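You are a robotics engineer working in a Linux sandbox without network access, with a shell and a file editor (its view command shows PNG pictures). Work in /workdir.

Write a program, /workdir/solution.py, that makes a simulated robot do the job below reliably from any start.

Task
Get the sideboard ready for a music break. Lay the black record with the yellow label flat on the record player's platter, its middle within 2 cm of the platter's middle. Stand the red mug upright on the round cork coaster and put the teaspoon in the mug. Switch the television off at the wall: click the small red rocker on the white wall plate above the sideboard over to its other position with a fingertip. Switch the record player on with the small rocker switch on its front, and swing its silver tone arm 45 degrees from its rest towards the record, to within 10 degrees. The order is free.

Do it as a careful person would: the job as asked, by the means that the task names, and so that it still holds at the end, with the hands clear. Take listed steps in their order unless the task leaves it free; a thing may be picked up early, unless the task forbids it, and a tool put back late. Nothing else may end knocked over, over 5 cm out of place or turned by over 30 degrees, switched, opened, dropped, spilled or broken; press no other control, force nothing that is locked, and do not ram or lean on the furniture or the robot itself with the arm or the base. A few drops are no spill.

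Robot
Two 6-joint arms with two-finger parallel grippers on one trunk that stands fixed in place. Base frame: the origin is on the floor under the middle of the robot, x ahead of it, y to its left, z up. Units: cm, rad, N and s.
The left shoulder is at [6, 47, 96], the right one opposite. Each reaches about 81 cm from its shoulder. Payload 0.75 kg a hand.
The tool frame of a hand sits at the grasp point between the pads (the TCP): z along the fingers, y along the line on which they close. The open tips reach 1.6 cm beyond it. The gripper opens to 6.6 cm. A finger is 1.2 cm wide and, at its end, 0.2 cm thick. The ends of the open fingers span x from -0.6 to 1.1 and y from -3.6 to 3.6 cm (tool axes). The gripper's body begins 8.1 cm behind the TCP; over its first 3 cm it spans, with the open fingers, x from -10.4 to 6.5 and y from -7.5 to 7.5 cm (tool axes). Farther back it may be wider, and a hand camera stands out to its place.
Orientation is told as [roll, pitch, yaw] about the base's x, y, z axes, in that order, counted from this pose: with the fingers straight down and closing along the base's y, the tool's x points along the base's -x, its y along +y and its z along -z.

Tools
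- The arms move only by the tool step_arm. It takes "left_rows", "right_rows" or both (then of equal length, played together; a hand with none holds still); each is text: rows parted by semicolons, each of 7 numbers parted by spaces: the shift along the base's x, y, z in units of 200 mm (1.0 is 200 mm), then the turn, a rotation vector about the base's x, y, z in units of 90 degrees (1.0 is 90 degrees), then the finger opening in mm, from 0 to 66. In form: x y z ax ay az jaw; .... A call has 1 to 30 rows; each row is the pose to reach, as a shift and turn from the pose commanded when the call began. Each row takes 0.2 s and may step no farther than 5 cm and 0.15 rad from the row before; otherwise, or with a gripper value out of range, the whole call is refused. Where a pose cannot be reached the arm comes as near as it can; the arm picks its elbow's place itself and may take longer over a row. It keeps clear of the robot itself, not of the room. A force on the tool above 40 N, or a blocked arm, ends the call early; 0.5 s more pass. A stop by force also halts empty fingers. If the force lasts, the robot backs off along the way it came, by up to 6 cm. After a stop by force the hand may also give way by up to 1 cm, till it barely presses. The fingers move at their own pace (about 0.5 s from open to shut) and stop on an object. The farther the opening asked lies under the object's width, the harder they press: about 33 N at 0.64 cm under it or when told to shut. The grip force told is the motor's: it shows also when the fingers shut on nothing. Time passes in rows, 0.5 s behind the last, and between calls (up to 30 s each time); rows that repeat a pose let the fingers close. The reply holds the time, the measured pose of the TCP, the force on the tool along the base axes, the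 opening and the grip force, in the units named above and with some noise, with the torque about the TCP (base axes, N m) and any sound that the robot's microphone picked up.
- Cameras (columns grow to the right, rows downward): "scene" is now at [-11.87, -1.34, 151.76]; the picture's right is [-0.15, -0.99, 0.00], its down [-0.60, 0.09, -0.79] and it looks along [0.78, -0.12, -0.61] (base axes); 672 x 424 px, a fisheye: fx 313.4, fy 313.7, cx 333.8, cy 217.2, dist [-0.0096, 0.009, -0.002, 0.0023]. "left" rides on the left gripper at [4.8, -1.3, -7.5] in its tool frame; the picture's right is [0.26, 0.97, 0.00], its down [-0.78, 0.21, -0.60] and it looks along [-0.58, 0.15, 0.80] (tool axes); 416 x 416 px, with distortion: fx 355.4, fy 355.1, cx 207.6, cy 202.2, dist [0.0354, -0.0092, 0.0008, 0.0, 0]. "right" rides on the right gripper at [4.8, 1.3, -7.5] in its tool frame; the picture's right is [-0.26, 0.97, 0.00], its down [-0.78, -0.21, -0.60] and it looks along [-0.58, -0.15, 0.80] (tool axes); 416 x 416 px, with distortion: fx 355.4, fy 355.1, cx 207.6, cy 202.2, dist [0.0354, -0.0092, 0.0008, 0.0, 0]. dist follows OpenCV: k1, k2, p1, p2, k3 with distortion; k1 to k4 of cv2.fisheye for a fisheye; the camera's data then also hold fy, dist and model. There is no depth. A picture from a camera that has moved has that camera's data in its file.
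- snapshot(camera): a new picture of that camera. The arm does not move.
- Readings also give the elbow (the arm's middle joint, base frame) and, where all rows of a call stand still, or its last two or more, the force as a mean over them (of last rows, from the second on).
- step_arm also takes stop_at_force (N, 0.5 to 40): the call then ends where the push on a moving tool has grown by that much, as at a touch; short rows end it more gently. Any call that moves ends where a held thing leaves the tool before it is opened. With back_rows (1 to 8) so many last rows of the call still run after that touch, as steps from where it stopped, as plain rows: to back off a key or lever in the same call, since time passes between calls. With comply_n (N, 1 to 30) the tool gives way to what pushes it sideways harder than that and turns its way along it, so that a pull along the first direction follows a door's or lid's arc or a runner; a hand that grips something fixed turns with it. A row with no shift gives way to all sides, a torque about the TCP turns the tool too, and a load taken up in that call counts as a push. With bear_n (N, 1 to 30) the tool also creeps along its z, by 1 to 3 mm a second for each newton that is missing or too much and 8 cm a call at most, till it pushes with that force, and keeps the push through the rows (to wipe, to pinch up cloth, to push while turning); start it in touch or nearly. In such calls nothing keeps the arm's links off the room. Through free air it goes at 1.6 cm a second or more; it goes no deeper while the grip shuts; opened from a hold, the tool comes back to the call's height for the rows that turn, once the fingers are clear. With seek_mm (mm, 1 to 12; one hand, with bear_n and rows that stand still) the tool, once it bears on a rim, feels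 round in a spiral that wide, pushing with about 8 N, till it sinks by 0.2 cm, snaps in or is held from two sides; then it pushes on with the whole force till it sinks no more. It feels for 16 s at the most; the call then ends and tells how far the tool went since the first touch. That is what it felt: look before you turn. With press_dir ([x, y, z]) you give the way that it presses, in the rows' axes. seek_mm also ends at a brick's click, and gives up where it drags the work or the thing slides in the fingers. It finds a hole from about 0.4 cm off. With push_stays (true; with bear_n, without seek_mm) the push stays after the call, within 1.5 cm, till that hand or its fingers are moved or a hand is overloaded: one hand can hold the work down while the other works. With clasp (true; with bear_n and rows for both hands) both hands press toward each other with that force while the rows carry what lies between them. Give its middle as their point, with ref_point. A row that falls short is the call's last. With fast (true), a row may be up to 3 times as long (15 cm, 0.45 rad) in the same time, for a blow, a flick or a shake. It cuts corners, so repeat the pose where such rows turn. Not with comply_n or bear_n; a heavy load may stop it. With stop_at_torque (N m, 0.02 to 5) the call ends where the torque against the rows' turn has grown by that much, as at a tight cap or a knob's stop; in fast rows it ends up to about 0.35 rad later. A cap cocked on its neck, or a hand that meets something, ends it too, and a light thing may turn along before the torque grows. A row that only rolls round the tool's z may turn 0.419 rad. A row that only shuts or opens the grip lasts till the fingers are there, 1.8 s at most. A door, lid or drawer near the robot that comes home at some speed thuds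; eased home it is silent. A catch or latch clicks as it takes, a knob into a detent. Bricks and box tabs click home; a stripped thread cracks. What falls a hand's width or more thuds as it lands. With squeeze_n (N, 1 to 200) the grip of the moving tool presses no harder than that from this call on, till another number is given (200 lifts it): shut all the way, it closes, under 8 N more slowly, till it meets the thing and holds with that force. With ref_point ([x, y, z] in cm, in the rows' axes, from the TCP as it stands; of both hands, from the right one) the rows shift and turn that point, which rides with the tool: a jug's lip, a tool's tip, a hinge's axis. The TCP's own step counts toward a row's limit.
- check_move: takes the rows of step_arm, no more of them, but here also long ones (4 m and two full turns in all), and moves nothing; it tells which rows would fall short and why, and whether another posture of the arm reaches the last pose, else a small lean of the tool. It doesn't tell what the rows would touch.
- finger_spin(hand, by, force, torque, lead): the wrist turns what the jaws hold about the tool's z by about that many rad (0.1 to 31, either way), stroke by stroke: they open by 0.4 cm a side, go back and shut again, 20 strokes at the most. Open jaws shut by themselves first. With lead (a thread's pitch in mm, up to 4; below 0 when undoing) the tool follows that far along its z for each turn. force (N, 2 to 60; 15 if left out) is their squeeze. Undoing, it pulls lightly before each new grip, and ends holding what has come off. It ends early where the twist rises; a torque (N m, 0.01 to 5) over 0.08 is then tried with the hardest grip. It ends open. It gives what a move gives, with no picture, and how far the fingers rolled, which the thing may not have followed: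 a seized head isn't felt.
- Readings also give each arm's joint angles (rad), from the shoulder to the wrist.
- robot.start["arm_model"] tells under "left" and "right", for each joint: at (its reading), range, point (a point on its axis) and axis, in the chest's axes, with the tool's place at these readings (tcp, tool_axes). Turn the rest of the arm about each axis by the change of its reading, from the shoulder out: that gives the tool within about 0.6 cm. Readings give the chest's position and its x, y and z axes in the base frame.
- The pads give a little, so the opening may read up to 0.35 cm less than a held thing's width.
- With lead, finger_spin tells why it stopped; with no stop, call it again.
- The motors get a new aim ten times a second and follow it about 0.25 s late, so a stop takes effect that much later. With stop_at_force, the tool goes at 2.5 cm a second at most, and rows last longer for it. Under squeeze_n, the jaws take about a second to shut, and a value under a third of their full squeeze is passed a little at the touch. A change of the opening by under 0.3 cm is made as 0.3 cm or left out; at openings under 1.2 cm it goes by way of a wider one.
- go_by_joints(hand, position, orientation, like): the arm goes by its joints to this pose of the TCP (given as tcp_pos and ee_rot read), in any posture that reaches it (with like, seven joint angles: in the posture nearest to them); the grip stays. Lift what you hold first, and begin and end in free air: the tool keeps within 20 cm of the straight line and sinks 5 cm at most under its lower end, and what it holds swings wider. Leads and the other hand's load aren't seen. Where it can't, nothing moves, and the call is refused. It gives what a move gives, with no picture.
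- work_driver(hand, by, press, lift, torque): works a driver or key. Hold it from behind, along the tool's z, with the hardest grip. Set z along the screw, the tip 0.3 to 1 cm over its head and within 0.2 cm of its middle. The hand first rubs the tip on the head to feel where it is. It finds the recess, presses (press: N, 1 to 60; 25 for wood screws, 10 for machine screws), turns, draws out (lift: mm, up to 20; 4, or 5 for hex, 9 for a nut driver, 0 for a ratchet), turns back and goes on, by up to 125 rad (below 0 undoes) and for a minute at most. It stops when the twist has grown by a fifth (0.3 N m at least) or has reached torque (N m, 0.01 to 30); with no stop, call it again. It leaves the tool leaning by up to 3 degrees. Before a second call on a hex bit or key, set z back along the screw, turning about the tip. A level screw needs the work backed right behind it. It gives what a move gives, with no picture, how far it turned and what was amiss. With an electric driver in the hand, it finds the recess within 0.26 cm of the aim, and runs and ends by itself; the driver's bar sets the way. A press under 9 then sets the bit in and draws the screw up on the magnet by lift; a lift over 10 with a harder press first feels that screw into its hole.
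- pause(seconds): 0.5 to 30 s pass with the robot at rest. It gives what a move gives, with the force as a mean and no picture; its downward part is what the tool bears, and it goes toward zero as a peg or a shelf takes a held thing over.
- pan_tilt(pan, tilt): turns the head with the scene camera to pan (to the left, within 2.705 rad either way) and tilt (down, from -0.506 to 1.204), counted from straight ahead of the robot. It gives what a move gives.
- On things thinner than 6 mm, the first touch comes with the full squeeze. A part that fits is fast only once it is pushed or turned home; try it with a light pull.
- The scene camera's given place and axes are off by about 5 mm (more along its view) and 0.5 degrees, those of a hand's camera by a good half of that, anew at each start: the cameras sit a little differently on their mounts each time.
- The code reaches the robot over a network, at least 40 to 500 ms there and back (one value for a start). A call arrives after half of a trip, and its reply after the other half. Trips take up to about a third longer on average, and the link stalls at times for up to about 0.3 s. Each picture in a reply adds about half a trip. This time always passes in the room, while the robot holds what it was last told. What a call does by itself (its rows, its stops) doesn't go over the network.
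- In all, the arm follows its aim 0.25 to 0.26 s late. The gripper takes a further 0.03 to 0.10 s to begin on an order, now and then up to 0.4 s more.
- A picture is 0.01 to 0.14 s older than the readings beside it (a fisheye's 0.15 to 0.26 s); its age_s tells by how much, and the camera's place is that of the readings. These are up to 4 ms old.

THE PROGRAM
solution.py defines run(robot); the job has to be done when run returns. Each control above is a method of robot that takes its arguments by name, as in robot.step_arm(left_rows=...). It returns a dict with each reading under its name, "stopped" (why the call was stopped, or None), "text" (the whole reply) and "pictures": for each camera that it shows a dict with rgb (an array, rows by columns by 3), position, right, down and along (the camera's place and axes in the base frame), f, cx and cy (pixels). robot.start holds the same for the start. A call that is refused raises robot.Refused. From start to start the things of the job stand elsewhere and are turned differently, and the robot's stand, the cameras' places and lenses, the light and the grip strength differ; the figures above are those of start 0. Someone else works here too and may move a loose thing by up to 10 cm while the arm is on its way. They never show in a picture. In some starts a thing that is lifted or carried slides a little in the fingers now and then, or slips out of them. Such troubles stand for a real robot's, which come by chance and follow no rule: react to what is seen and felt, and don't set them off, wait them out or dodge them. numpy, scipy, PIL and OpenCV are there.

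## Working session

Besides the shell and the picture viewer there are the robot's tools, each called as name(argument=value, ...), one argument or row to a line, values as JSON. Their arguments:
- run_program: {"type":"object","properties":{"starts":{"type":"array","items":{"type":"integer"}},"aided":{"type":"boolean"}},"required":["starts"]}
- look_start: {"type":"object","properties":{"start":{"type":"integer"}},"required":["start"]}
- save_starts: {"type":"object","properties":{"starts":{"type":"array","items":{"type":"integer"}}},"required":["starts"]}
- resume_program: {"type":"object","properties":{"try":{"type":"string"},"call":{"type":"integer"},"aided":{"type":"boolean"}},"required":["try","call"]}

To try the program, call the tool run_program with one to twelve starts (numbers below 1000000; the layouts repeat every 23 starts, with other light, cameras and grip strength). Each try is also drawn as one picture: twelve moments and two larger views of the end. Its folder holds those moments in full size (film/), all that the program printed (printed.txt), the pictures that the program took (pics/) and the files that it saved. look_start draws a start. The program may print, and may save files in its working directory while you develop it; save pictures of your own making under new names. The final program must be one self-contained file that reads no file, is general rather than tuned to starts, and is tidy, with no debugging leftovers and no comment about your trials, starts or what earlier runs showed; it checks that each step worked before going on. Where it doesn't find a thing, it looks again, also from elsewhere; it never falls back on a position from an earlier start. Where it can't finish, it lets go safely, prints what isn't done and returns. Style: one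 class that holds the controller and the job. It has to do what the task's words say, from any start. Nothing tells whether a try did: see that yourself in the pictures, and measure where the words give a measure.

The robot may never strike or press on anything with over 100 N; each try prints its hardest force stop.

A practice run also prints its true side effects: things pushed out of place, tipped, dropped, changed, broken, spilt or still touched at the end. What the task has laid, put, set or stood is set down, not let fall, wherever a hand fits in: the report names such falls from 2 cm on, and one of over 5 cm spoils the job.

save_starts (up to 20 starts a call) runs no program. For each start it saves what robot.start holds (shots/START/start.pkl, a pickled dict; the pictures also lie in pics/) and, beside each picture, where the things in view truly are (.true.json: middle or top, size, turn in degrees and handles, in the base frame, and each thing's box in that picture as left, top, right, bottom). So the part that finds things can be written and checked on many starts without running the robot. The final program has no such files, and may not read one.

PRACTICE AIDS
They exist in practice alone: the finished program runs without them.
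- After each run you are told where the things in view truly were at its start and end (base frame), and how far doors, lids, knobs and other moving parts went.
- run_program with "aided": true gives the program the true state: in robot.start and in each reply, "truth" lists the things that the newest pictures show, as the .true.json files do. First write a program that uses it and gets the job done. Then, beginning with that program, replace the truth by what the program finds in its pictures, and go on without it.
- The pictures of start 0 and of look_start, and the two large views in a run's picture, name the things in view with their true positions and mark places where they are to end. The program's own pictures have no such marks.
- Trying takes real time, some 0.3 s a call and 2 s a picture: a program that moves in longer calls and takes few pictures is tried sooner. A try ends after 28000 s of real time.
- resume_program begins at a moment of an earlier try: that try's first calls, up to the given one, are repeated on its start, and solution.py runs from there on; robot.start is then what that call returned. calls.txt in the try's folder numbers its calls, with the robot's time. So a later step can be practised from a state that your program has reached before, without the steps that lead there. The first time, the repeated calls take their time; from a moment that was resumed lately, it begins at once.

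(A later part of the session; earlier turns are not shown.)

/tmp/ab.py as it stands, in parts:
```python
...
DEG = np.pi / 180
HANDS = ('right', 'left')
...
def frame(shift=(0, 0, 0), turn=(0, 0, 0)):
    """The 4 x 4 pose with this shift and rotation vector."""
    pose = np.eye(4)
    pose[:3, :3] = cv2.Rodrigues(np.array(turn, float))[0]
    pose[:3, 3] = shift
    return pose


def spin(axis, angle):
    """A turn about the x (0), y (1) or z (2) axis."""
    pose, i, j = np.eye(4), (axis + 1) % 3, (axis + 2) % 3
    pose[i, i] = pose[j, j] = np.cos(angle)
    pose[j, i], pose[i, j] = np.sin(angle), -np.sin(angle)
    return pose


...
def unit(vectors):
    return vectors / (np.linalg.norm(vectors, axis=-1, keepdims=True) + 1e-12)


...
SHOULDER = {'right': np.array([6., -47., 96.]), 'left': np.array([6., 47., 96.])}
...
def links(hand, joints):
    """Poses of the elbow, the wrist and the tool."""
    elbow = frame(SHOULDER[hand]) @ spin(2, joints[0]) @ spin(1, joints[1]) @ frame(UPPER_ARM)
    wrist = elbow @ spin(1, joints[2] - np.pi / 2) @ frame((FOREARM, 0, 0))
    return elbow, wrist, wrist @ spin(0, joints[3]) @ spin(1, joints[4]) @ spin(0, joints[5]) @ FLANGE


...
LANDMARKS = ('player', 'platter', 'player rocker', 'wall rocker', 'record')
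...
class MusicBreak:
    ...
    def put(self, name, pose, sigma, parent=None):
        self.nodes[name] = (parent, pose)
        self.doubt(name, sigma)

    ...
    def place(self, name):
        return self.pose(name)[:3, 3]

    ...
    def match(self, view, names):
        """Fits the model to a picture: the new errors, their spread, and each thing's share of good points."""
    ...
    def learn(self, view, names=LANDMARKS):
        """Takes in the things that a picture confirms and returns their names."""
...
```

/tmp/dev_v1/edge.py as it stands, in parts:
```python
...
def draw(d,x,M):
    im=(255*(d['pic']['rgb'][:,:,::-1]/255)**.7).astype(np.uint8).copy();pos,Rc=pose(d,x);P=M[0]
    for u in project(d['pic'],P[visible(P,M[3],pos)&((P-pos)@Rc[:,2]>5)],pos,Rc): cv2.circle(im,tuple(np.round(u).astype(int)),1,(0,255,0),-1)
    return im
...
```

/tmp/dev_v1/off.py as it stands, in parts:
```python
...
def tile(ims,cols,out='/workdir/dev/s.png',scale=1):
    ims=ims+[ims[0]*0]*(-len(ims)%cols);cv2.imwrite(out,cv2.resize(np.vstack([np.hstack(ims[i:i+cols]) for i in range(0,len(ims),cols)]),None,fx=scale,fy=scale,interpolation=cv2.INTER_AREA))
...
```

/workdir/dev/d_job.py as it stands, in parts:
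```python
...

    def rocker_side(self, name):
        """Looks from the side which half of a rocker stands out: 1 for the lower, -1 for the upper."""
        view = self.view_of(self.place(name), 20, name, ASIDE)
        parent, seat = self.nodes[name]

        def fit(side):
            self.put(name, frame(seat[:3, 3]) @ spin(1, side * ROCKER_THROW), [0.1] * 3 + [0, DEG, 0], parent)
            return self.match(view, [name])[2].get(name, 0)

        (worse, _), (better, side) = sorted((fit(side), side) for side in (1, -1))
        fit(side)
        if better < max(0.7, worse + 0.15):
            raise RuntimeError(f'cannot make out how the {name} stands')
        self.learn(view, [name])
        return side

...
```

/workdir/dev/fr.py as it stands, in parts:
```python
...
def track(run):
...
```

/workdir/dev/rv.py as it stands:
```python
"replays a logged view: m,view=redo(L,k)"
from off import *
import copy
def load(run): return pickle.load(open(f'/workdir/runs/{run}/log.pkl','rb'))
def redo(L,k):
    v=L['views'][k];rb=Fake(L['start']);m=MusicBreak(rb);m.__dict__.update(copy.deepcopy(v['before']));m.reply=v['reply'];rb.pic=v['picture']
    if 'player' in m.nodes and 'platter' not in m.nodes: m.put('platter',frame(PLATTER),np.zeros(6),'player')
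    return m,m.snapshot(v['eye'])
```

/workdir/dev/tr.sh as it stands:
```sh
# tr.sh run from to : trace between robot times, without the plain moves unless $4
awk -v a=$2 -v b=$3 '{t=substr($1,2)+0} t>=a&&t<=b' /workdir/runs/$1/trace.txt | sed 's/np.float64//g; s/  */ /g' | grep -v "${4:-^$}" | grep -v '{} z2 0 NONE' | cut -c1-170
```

View /workdir/start0/pics/000_scene.png

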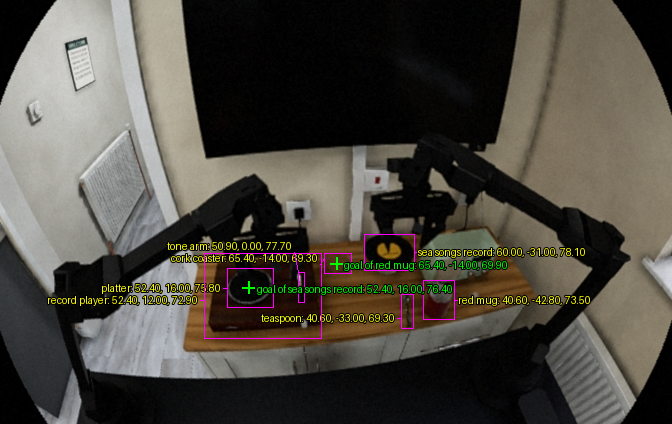

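```bash
cd /workdir; ls runs/009_start6 runs/009_start6/film; cat runs/009_start0/printed.txt | head -30; cd dev; sh tr.sh 009_start6 0 400 'glide err' | head -150
```

```text
runs/009_start6:
calls.txt
film
film.png
log.pkl
pics
printed.txt
solution.py
trace.txt

runs/009_start6/film:
00_0s.png
01_19s.png
02_41s.png
03_65s.png
04_90s.png
05_111s.png
06_140s.png
07_167s.png
08_194s.png
09_245s.png
10_344s.png
11_376s.png
Trying again: cannot make out how the wall rocker stands
Trying again: cannot make out how the wall rocker stands
Trying again: cannot make out how the wall rocker stands
Trying again: cannot make out how the wall rocker stands
Trying again: cannot make out how the wall rocker stands
Trying again: cannot make out how the wall rocker stands
Trying again: cannot make out how the wall rocker stands
Trying again: cannot make out how the wall rocker stands
Trying again: cannot reach the player rocker
Trying again: cannot reach the player rocker
Trying again: cannot reach the player rocker
Trying again: cannot reach the player rocker
Trying again: cannot reach the player rocker
Trying again: cannot make out how the player rocker stands
Trying again: cannot make out how the player rocker stands
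Trying again: cannot reach the player rocker
Trying again: cannot reach the player rocker
Trying again: cannot reach the player rocker
Not done: switch the television off (cannot make out how the wall rocker stands).
Not done: switch the player on (cannot reach the player rocker).
[0] >> search player wall plate record radio
[1] 1 pan_ r [ 32.04 -26.97 110.41] jaw 6.6 F [2.2, 0.6, 1.4] 
[4] 2 go_b r [ 29.79 -56.97 111.53] jaw 6.6 F [10.2, -1.4, 8.9] 
[6] 3 go_b l [ 30.64 54.63 111.52] jaw 6.6 F [8.1, 1.3, 8.8] 
[6] view 0 scene {'player': 1.0, 'platter': 0.86} z2 1 ok
[6] find 0 player True score 0.53 [57.8 12.55 69. ] 0
[6] view 0 scene {'wall rocker': 1.0} z2 1 ok
[6] find 0 wall plate True score 0.00 [ 80.56 -28.79 97.26] 0
[6] view 0 scene {'record': 1.0} z2 14 ok
[6] find 0 record True score 1.00 [ 64.98 -30.48 78.56] 0
[6] find 0 radio True score 0.86 [ 60. -55. 69.] 6
[6] find 0 mug True score 0.97 [ 48. -40.5 69. ] 0
[6] turn 0 red 265.0 0.06
[6] find 0 coaster True score 0.87 [ 58.5 -15. 69. ] 0
[6] find 0 spoon True score 0.26 [ 48. -60.5 69. ] 128
[6] >> lay_record
[6] >> inspect record
[11] 4 go_b r [ 48.28 0.39 101.43] jaw 6.6 F [-17.6, -16.8, -6.4] 
[11] view 1 right {'player': 0.93, 'platter': 1.0} z2 10 ok
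[14] 5 go_b r [ 54.21 -36.57 103.44] jaw 6.6 F [23.1, 5.7, 5.6] 
[14] view 2 right {'wall rocker': 1.0, 'record': 1.0} z2 7 ok
[17] 6 go_b r [ 51.22 -2.78 102.01] jaw 6.6 F [2.5, 2.1, 6.5] 
[17] view 3 right {'player': 0.97, 'platter': 1.0, 'player rocker': 0.9} z2 6 ok
[19] 7 go_b r [ 59.12 -32.47 98.21] jaw 6.6 F [18.6, 7.1, -2.0] 
[19] view 4 right {} z2 2 NONE
[19] view 4 right {'record': 1.0} z2 5 ok
[19] find 4 record True score 1.00 [ 65.43 -30.65 78.38] 0
[19] >> pick record right
[25] 8 go_b r [ 53.34 -23.69 87.95] jaw 6.6 F [1.7, 0.7, 5.9] 
[26] 9 go_b r [ 53.39 -23.55 82.13] jaw 6.6 F [-8.4, -9.7, 8.4] 
[26] view 5 right {'record': 0.81} z2 9 ok
[27] 10 step r [ 53.35 -24.22 82.11] jaw 3.99 F [-7.1, -9.8, 8.3] 
[29] 11 step r [ 55.38 -24.68 78.87] jaw 3.99 F [-10.0, -8.5, 10.3] 
[30] 12 step r [ 55.5 -24.56 78.82] jaw 3.99 F [-6.2, -6.1, 0.6] 
[31] 13 step r [ 55.5 -24.55 78.87] jaw 3.99 F [7.8, 5.8, -9.3] 
[33] 14 step r [ 58.54 -26.03 79.37] jaw 3.99 F [-12.6, -7.7, 9.7] 
[34] 15 step r [ 58.63 -26. 79.29] jaw 0.09 F [-11.8, -8.9, 9.6] 
[35] 16 step r [ 58.37 -26.6 82.52] jaw 0.09 F [10.5, 10.6, -13.3] 
[35] >> holds right
[35] match {'wall rocker': (1.0)}
[35] view 6 right {'wall rocker': 1.0, 'record': 0.3} z2 0 ok
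[35] view 7 scene {'player': 1.0, 'platter': 0.83, 'player rocker': 1.0, 'wall rocker': 1.0, 'record': 0.97} z2 2 ok
[35] << holds True
[35] >> set_down record platter right
[38] 17 go_b r [49.9 1.74 85.24] jaw 0.09 F [0.0, -1.0, -9.2] 
[39] 18 go_b r [47.36 10.41 84.82] jaw 0.09 F [-10.8, -17.3, 7.8] 
[39] >> holds right
[39] view 8 right {'platter': 1.0, 'record': 0.27} z2 2 ok
[39] view 9 scene {'player': 1.0, 'wall rocker': 1.0, 'record': 0.76} z2 2 ok
[39] << holds True
[39] view 10 scene {'player': 1.0, 'wall rocker': 1.0, 'record': 0.67} z2 1 ok
[42] 19 step r [47.6 10.05 82.13] jaw 0.09 F [-11.7, -16.8, 7.4] 
[45] 20 step r [47.81 10.28 78.79] jaw 0.51 F [-11.3, -13.6, 12.0] 
[46] 21 step r [47.84 10.09 77.95] jaw 1.83 F [0.2, 2.8, 3.8] 
[49] 22 step r [43.55 6.75 83.74] jaw 1.83 F [9.6, 15.0, -10.7] 
[50] 23 step r [43.5 6.74 83.74] jaw 6.6 F [8.0, 13.3, -9.2] 
[50] >> lay_record
[50] >> inspect record
[52] 24 go_b r [ 55.5 -41.68 105.26] jaw 6.6 F [16.0, 5.6, -0.2] 
[54] 25 go_b r [ 29.99 -56.92 111.7 ] jaw 6.6 F [10.8, -2.2, 6.6] 
[57] 26 go_b l [ 48.83 15.51 101.91] jaw 6.6 F [-18.0, 12.0, -8.1] 
[57] view 11 left {'player': 0.96, 'record': 0.79} z2 5 ok
[60] 27 go_b l [ 53.53 15.32 103.81] jaw 6.6 F [21.8, -13.1, 7.6] 
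[60] view 12 left {'player': 0.7, 'player rocker': 1.0, 'record': 0.61} z2 20 ok
[65] 28 go_b l [ 54.87 14.42 103.91] jaw 6.6 F [18.4, -13.5, 4.6] 
[65] view 13 left {'player': 0.96, 'record': 0.71} z2 2 ok
[67] 29 go_b l [52.78 14.56 97.61] jaw 6.6 F [-15.0, 14.3, -5.2] 
[67] view 14 left {'player': 0.95} z2 2 ok
[67] view 14 left {'record': 0.64} z2 2 ok
[67] find 14 record True score 0.94 [54.5 14.43 76.79] 0
[67] >> push_record
[72] 30 go_b l [45.39 9.18 83.38] jaw 6.6 F [-14.9, 15.6, 1.1] 
[72] view 15 left {'player': 1.0, 'record': 0.72} z2 12 ok
[73] 31 step l [45.58 9.79 83.34] jaw 3.99 F [-9.5, 9.2, 0.3] 
[76] 32 step l [44.93 10.19 77.2 ] jaw 3.99 F [3.0, -3.2, 4.1] 
[76] 33 step l [45.24 9.64 77.32] jaw 3.99 F [-13.7, 14.5, 3.2] 
[79] 34 step l [49.95 12.19 77.24] jaw 3.99 F [-17.9, 13.6, 3.2] 
[82] 35 step l [48.83 11.77 81.44] jaw 3.99 F [0.1, 0.4, -8.3] 
[82] 36 step l [48.8 11.66 81.64] jaw 6.6 F [-1.4, -0.5, -7.6] 
[82] >> lay_record
[82] >> inspect record
[84] 37 go_b l [52.98 17.33 96.28] jaw 6.6 F [21.1, -11.0, 1.9] 
[84] view 16 left {'player': 1.0} z2 1 ok
[84] view 16 left {'record': 0.9} z2 2 ok
[84] find 16 record True score 0.96 [58.06 16.14 77.01] 0
[84] << lay_record True
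[84] >> stand_mug
[84] >> inspect coaster
[88] 38 go_b l [ 30.56 54.8 111.93] jaw 6.6 F [7.6, 1.2, 7.2] 
[90] 39 go_b r [ 50.6 -20.33 88.03] jaw 6.6 F [-17.4, -8.2, 0.1] 
[90] view 17 right {} z2 1 NONE
[90] view 17 right {'coaster': 0.59} z2 2 ok
[90] find 17 coaster True score 0.80 [ 59.13 -14.73 69. ] 0
[90] >> inspect mug
[92] 40 go_b r [ 44.55 -37.81 96.45] jaw 6.6 F [18.1, 5.6, 0.1] 
[92] view 18 right {} z2 1 NONE
[92] view 18 right {'mug': 0.7} z2 2 ok
[92] find 18 mug True score 0.29 [ 47.72 -39.81 69. ] 0
[92] turn 18 red 270.0 0.14
[92] >> pick mug right
[97] 41 go_b r [ 48.29 -35.92 83.45] jaw 6.6 F [3.5, 0.4, 5.5] 
[97] view 19 right {'mug': 0.82} z2 2 ok
[99] 42 step r [ 48.24 -35.71 83.08] jaw 3.6 F [-1.2, -1.0, 5.0] 
[100] 43 step r [ 49.24 -36.68 80.83] jaw 3.6 F [-12.4, -2.6, 4.7] 
[101] 44 step r [ 49.2 -36.74 80.58] jaw 3.6 F [-10.3, -4.4, 2.8] 
[103] 45 step r [ 49.51 -36.71 76.4 ] jaw 3.6 F [-10.8, -3.0, 7.5] 
[104] 46 step r [ 49.53 -36.7 76.42] jaw 0.66 F [-9.2, -2.7, 7.6] 
[106] 47 step r [ 49.35 -37.21 80.3 ] jaw 0.63 F [-1.1, 0.5, -14.0] 
[106] >> holds right
[106] view 20 right {'mug': 1.0} z2 0 ok
[106] << holds True
[106] >> set_down mug coaster right
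[108] 48 go_b r [ 42.1 -30.19 94.87] jaw 0.63 F [13.5, 7.0, -6.2] 
[110] 49 go_b r [ 57.04 -11.55 81. ] jaw 0.63 F [-22.0, -16.5, -1.3] 
[110] >> holds right
[110] view 21 right {'mug': 1.0} z2 1 ok
[110] << holds True
[110] view 22 scene {'player': 1.0, 'player rocker': 1.0, 'wall rocker': 1.0, 'record': 0.67} z2 8 ok
[113] 50 step r [ 57.52 -11.4 77.85] jaw 0.63 F [-21.3, -14.3, 2.0] 
[114] 51 step r [ 57.74 -11.23 77.23] jaw 0.63 F [-15.7, -11.0, 6.4] 
[116] 52 step r [ 57.73 -11.23 77.21] jaw 3.42 F [0.8, 1.4, 0.0] 
[118] 53 step r [ 56.98 -11.8 84.25] jaw 3.42 F [23.2, 15.8, -5.7] 
[120] 54 step r [ 56.91 -11.86 84.26] jaw 6.6 F [-8.7, -5.2, -2.3] 
[120] >> stand_mug
[120] >> inspect mug
[122] 55 go_b r [ 50. -14.4 94.79] jaw 6.6 F [1.0, 0.4, -8.8] 
[122] view 23 right {'mug': 0.83} z2 4 ok
[122] find 23 mug True score 0.43 [ 59.98 -14.19 69.6 ] 0
[122] turn 23 red 335.0 0.03
[122] view 23 right {'coaster': 0.31} z2 1 NONE
[122] >> inspect mug
[125] 56 go_b r [ 51.86 -20.22 94.56] jaw 6.6 F [21.7, 8.7, 0.5] 
[125] view 24 right {} z2 1 NONE
[125] view 24 right {'mug': 0.78} z2 3 ok
[125] find 24 mug True score 0.42 [ 60.08 -14.24 69.6 ] 0
[125] turn 24 red 330.0 0.14
[125] view 24 right {'coaster': 0.41} z2 1 NONE
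[125] >> inspect coaster
[127] 57 go_b r [ 55.22 -18.62 89.54] jaw 6.6 F [-21.7, -6.8, -1.6] 
[127] view 25 right {'coaster': 0.0} z2 0 NONE
[127] view 25 right {'coaster': 0.09} z2 1 NONE
[127] view 25 right {'coaster': 0.0} z2 0 NONE
[127] find 25 coaster False score 0.14
[127] >> search coaster
[130] 58 pan_ r [ 55.25 -18.61 89.61] jaw 6.6 F [-18.4, -6.6, -0.5] 
[132] 59 go_b r [ 30.24 -57.11 111.8 ] jaw 6.6 F [10.4, -3.0, 7.0] 
[132] view 26 scene {'player': 1.0, 'player rocker': 1.0, 'wall rocker': 1.0, 'record': 0.71} z2 2 ok
[132] find 26 coaster True score 0.29 [ 54. -19.5 69. ] 0
[135] 60 go_b r [ 50.36 -21.58 89.91] jaw 6.6 F [-22.4, -12.7, -3.4] 
[135] view 27 right {'coaster': 0.0} z2 0 NONE
```

```bash
cd /workdir/dev; export OMP_NUM_THREADS=1 OPENBLAS_NUM_THREADS=1
cat > f2.py <<'E'
from fr import *
def band(hand,q):
    out=spin(2,q[0])[:3,0];el,wr,to=((l[:3,3]-SHOULDER[hand])@out for l in links(hand,q));m=(wr+to)/2;m2=m-el
    return np.array([[-.18,-.42+.013*m,-.35+.007*m2,-.2,-.2,-.22],[.17,.1+.051*m,.42+.013*m2,.22,.35,.25]])
for run in sys.argv[1:]:
    O=track(run)
    for h in HANDS:
        s=''
        for j in range(6):
            v=[[o['e'][j]-band(h,o['q'])[k,j] for o in O if o['h']==h and o['dq'][j]*sg>.5 and o['last'][j]*sg>0 and (o['w']>1.5 or o['w']<.02)] for k,sg in enumerate((1,-1))]
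            s+=' |'+' '.join('%5.2f~%.2f'%(np.median(x),1.5*np.median(abs(x-np.median(x)))) if x else '    -     ' for x in v)
        print(run[4:],h[0],s)
E
python f2.py 009_start0 009_start1 009_start2 009_start6 008_start3
grep -n "press_rocker" ../runs/009_start*/trace.txt | head -20
```

```text
start0 r  |-0.02~0.09 -0.01~0.06 | 0.01~0.12 -0.06~0.15 |-0.05~0.12  0.01~0.16 | 0.13~0.29  0.03~0.24 | 0.03~0.21 -0.08~0.25 | 0.04~0.20 -0.12~0.35
start0 l  | 0.01~0.11 -0.01~0.04 | 0.02~0.11 -0.11~0.09 | 0.02~0.23  0.12~0.14 |-0.09~0.07 -0.13~0.19 |-0.08~0.14 -0.04~0.41 | 0.04~0.29  0.06~0.27
start1 r  | 0.00~0.07  0.00~0.09 | 0.01~0.11 -0.06~0.17 |-0.05~0.11  0.08~0.21 | 0.05~0.29 -0.06~0.29 | 0.09~0.23  0.12~0.29 |-0.04~0.24 -0.04~0.26
start1 l  | 0.01~0.17 -0.01~0.07 |-0.04~0.14 -0.06~0.16 | 0.10~0.17 -0.01~0.25 |-0.08~0.31  0.01~0.34 | 0.02~0.17 -0.06~0.23 | 0.10~0.21  0.07~0.19
start2 r  | 0.01~0.10  0.02~0.15 | 0.01~0.12 -0.17~0.17 |-0.02~0.17  0.08~0.15 |-0.07~0.23  0.03~0.27 | 0.03~0.19 -0.07~0.26 |-0.04~0.24 -0.01~0.22
start2 l  | 0.01~0.17 -0.02~0.10 |-0.05~0.10  0.07~0.20 |-0.02~0.17  0.06~0.18 |-0.09~0.25  0.03~0.18 | 0.03~0.18 -0.07~0.19 | 0.05~0.28  0.01~0.19
start6 r  | 0.01~0.08 -0.00~0.10 | 0.01~0.11 -0.02~0.12 | 0.02~0.17 -0.06~0.12 | 0.04~0.22  0.03~0.31 |-0.04~0.28  0.06~0.19 |-0.04~0.34  0.02~0.30
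start6 l  |-0.05~0.09  0.01~0.07 | 0.05~0.11 -0.10~0.12 | 0.10~0.17 -0.04~0.23 |-0.05~0.31  0.01~0.30 |-0.08~0.21  0.05~0.18 | 0.10~0.35  0.03~0.28
start3 r  |-0.03~0.07  0.00~0.10 |-0.01~0.12  0.01~0.10 | 0.01~0.11 -0.03~0.09 | 0.09~0.23 -0.08~0.27 |-0.03~0.33  0.09~0.13 |-0.13~0.23 -0.03~0.25
start3 l  |-0.04~0.13 -0.03~0.07 | 0.03~0.13  0.11~0.08 |-0.06~0.19 -0.05~0.12 |-0.05~0.10 -0.23~0.17 |-0.02~0.10 -0.04~0.17 | 0.09~0.24  0.04~0.16
../runs/009_start0/trace.txt:210:[175] >> press_rocker wall rocker 0.2
../runs/009_start0/trace.txt:232:[194] >> press_rocker wall rocker 0.4
../runs/009_start0/trace.txt:344:[280] >> press_rocker player rocker 0.2
../runs/009_start0/trace.txt:355:[284] >> press_rocker player rocker 0.4
../runs/009_start0/trace.txt:366:[289] >> press_rocker player rocker 0.6000000000000001
../runs/009_start0/trace.txt:377:[293] >> press_rocker player rocker 0.7
../runs/009_start0/trace.txt:389:[300] >> press_rocker player rocker 0.7
../runs/009_start0/trace.txt:415:[315] >> press_rocker player rocker 0.7
../runs/009_start0/trace.txt:427:[320] >> press_rocker player rocker 0.7
../runs/009_start0/trace.txt:438:[325] >> press_rocker player rocker 0.7
../runs/009_start1/trace.txt:633:[506] >> press_rocker wall rocker 0.2
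../runs/009_start1/trace.txt:672:[535] >> press_rocker wall rocker 0.4
../runs/009_start1/trace.txt:733:[589] >> press_rocker player rocker 0.2
../runs/009_start2/trace.txt:872:[824] >> press_rocker wall rocker 0.2
../runs/009_start2/trace.txt:898:[844] >> press_rocker wall rocker 0.4
../runs/009_start2/trace.txt:959:[898] >> press_rocker player rocker 0.2
../runs/009_start2/trace.txt:970:[902] >> press_rocker player rocker 0.4
../runs/009_start2/trace.txt:981:[906] >> press_rocker player rocker 0.6000000000000001
../runs/009_start2/trace.txt:993:[913] >> press_rocker player rocker 0.7
../runs/009_start2/trace.txt:1004:[917] >> press_rocker player rocker 0.7
```

```bash
cd /workdir/dev; export OMP_NUM_THREADS=1 OPENBLAS_NUM_THREADS=1
cat > k1.py <<'E'
from rv import *
import re
for run in sys.argv[1:]:
    L=load(run);lines=open(f'/workdir/runs/{run}/trace.txt').read().split('\n');name=None;seen=set();ims=[]
    for l in lines:
        if '>> rocker_side' in l: name=l.split('rocker_side ')[1];last=None
        elif '>> press_rocker' in l: print('  press',l.split('rocker ',1)[1])
        elif name and ' view ' in l: last=int(l.split()[2])
        elif name and ('<< rocker_side' in l or '!!' in l):
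            if last is None: name=None;continue
            m,v=redo(L,last);m.learn(v,[n for n in LANDMARKS if n!=name]);parent,seat=m.nodes[name];out=[]
            for a in (-12,0,12):
                m.put(name,frame(seat[:3,3])@spin(1,a*DEG),[.1]*3+[0,6*DEG,0],parent);e,s,sh=m.match(v,[name])
                out.append('%5.1f±%.1f sh%.2f z%2.0f'%(a+e[m.slots[name]][4]/DEG,np.sqrt(np.diag(s)[m.slots[name]][4])/DEG,sh.get(name,0),v['fit'][-1] if 'fit' in v else -1))
            d=unit(m.place(name)-m.place(v['camera']));print(run[4:],last,name[:4],v['eye'][0],'az%4.0f t%3.0f'%(np.arctan2(d[1],d[0])/DEG,np.arccos(-d[2])/DEG),*out,sep=' | ');name=None
E
python k1.py 009_start0 009_start6 009_start1 | cut -c1-150
```

```text
start0 | 29 | wall | r | az -44 t 89 | -12.7±1.6 sh1.00 z 4 | -12.3±1.5 sh1.00 z 8 | -11.0±1.6 sh1.00 z19
  press wall rocker 0.2
start0 | 31 | wall | r | az  45 t 91 | -10.3±1.7 sh1.00 z 3 |  -9.3±1.7 sh1.00 z 5 |  -8.3±1.8 sh1.00 z14
  press wall rocker 0.4
start0 | 33 | wall | r | az -45 t 76 |  -0.3±1.6 sh1.00 z 6 |   0.7±1.6 sh1.00 z 3 |   1.7±1.7 sh1.00 z 5
start0 | 34 | wall | r | az -45 t 94 |  -1.2±1.7 sh1.00 z 4 |   0.2±1.6 sh1.00 z 1 |   1.0±1.7 sh1.00 z 5
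start0 | 35 | wall | r | az -45 t 76 |  -0.4±1.6 sh1.00 z 6 |   0.5±1.6 sh1.00 z 2 |   1.6±1.7 sh1.00 z 5
start0 | 36 | wall | r | az  44 t 89 |  -9.1±2.1 sh0.73 z 2 |   2.6±1.6 sh1.00 z 2 |   3.9±1.7 sh1.00 z 4
start0 | 37 | wall | r | az  44 t 89 |  -8.9±2.1 sh0.76 z 2 |   2.5±1.6 sh1.00 z 2 |   4.0±1.7 sh1.00 z 4
start0 | 38 | wall | r | az -45 t 91 |  -0.7±1.6 sh1.00 z 5 |  -0.3±1.6 sh1.00 z 1 |   0.4±1.6 sh1.00 z 5
start0 | 39 | wall | r | az -45 t 76 |  -0.4±1.6 sh1.00 z 6 |   0.7±1.6 sh1.00 z 3 |   1.7±1.7 sh1.00 z 6
start0 | 40 | wall | r | az -45 t 94 |  -0.7±1.7 sh1.00 z 5 |   0.5±1.6 sh1.00 z 1 |   1.5±1.7 sh1.00 z 4
start0 | 44 | play | r | az  60 t 43 |   4.6±1.1 sh0.64 z10 |   5.2±1.3 sh0.62 z 3 |  15.9±1.5 sh0.70 z 8
  press player rocker 0.2
start0 | 45 | play | r | az  76 t 43 |  -2.4±1.4 sh0.32 z 7 |   5.0±1.3 sh0.52 z 2 |  14.5±1.1 sh0.72 z 8
  press player rocker 0.4
start0 | 46 | play | r | az  47 t 45 |   2.8±1.5 sh0.57 z 8 |  13.7±1.5 sh0.81 z 9 |  14.5±1.7 sh0.78 z 4
  press player rocker 0.6000000000000001
start0 | 47 | play | r | az  61 t 45 |   1.5±1.3 sh0.45 z 6 |   2.6±1.4 sh0.52 z 2 |  12.9±1.4 sh0.90 z 2
  press player rocker 0.7
start0 | 48 | play | r | az  46 t 45 |   1.8±1.5 sh0.59 z 5 |   2.5±1.6 sh0.57 z 0 |  13.8±1.7 sh0.81 z 2
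  press player rocker 0.7
start0 | 49 | play | r | az  61 t 74 |  -3.5±2.0 sh0.35 z 3 |  -1.3±2.0 sh0.39 z 1 |  12.0±1.6 sh0.62 z 1
start0 | 50 | play | r | az  76 t 74 |  -8.5±1.9 sh0.21 z 1 |  11.9±1.4 sh0.59 z 6 |  12.9±1.5 sh0.57 z 2
start0 | 51 | play | r | az  76 t 60 | -10.9±1.7 sh0.31 z 0 |   7.9±1.4 sh0.60 z 4 |  13.2±1.2 sh0.77 z 5
  press player rocker 0.7
start0 | 52 | play | r | az  46 t 60 |  -8.0±2.5 sh0.41 z 1 |   0.7±2.1 sh0.59 z 2 |  14.4±2.0 sh0.79 z 3
  press player rocker 0.7
start0 | 53 | play | r | az  46 t 45 |   1.4±1.5 sh0.53 z 6 |  12.5±1.4 sh0.90 z 5 |  13.6±1.7 sh0.81 z 0
  press player rocker 0.7
start6 | 44 | wall | r | az  44 t 90 | -12.1±1.7 sh1.00 z 1 | -11.2±1.7 sh1.00 z 4 |  -9.5±1.8 sh1.00 z14
  press wall rocker 0.2
start6 | 46 | wall | r | az -44 t 90 |  -5.1±1.7 sh1.00 z 3 |  -3.0±1.7 sh1.00 z 1 |  -1.6±1.7 sh1.00 z 6
  press wall rocker 0.4
start6 | 48 | wall | r | az -44 t 90 |   7.7±1.7 sh1.00 z11 |   9.5±1.6 sh1.00 z 3 |  10.7±1.6 sh1.00 z 1
start6 | 52 | play | l | az -45 t 45 |  11.8±1.4 sh1.00 z20 |  12.4±1.5 sh1.00 z 8 |  13.4±1.5 sh1.00 z 4
  press player rocker 0.2
start6 | 54 | play | l | az  45 t 44 |   2.2±1.3 sh0.79 z 9 |  11.4±1.5 sh1.00 z10 |  12.4±1.6 sh1.00 z 5
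  press player rocker 0.4
start6 | 56 | play | l | az -60 t 45 |  -3.4±1.0 sh1.00 z 4 |  -3.0±1.0 sh1.00 z 2 |  -2.6±1.1 sh1.00 z 8
start6 | 57 | play | l | az -44 t 45 |  -3.3±1.2 sh1.00 z 4 |  -2.7±1.2 sh1.00 z 2 |  -2.1±1.2 sh1.00 z 6
start6 | 58 | play | l | az -47 t 44 |  -3.3±1.1 sh1.00 z 5 |  -2.7±1.2 sh1.00 z 3 |  -2.2±1.2 sh1.00 z 8
start6 | 59 | play | l | az  44 t 45 |  -3.1±1.2 sh1.00 z10 |  -2.7±1.2 sh0.97 z 8 |  -2.0±1.3 sh0.97 z13
start6 | 60 | play | l | az -43 t 60 |  -3.0±1.5 sh1.00 z 5 |  -2.2±1.6 sh1.00 z 2 |  -1.0±1.8 sh0.94 z 6
start6 | 61 | play | l | az -44 t 44 |  -3.1±1.2 sh1.00 z 4 |  -2.6±1.2 sh1.00 z 2 |  -1.9±1.3 sh1.00 z 6
start6 | 62 | play | l | az -46 t 59 |  -2.6±1.4 sh1.00 z 8 |  -1.7±1.5 sh0.94 z 4 |  -0.7±1.7 sh0.91 z 8
start6 | 63 | play | l | az  46 t 45 |  -4.2±1.2 sh1.00 z 4 |  -3.8±1.2 sh1.00 z 3 |  -3.1±1.2 sh1.00 z 8
start1 | 92 | wall | r | az -44 t 90 | -12.6±1.5 sh1.00 z 4 | -12.0±1.5 sh1.00 z 8 | -10.7±1.6 sh1.00 z18
  press wall rocker 0.2
start1 | 94 | wall | r | az  43 t 93 |  -8.1±2.0 sh0.82 z 5 |  -1.2±1.6 sh1.00 z 5 |  -0.0±1.6 sh1.00 z10
start1 | 95 | wall | r | az -44 t 77 |  -3.0±1.6 sh1.00 z 6 |  -2.2±1.6 sh1.00 z 4 |  -1.5±1.6 sh1.00 z 9
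start1 | 96 | wall | r | az -44 t 93 |  -3.5±1.6 sh1.00 z 4 |  -2.8±1.6 sh1.00 z 2 |  -1.2±1.6 sh1.00 z 7
  press wall rocker 0.4
start1 | 98 | wall | r | az  43 t 90 |  -4.4±2.0 sh0.76 z 6 |  -2.9±2.0 sh0.74 z 4 |  12.8±1.6 sh1.00 z 5
start1 | 102 | play | r | az  44 t 43 |   3.7±1.5 sh0.57 z 9 |  14.4±1.5 sh0.77 z 7 |  15.2±1.7 sh0.81 z 1
  press player rocker 0.2
start1 | 104 | play | r | az  46 t 45 |  -9.0±1.1 sh1.00 z 5 |  -8.5±1.1 sh1.00 z 6 |  15.6±3.6 sh0.42 z 1
```

```bash
cd /workdir/dev; export OMP_NUM_THREADS=1 OPENBLAS_NUM_THREADS=1
cat > k2.py <<'E'
from rv import *
ims=[]
for run,k,name,a in [('009_start0',47,'player rocker',12),('009_start0',50,'player rocker',12),('009_start6',52,'player rocker',12),('009_start6',56,'player rocker',0),('009_start1',104,'player rocker',-12),('009_start1',98,'wall rocker',12)]:
    L=load(run);m,v=redo(L,k);m.learn(v,[n for n in LANDMARKS if n!=name]);parent,seat=m.nodes[name]
    m.put(name,frame(seat[:3,3])@spin(1,a*DEG),[.1]*3+[0,6*DEG,0],parent);m.match(v,[name]);im=draw(v,3);c=(v['fit'][0][v['fit'][4]==name].mean(0)*3).astype(int)
    ims.append(np.pad(im,((150,150),(150,150),(0,0)))[c[1]:c[1]+300,c[0]:c[0]+300])
tile(ims,3)
E
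python k2.py
```

```text
(no output)
```

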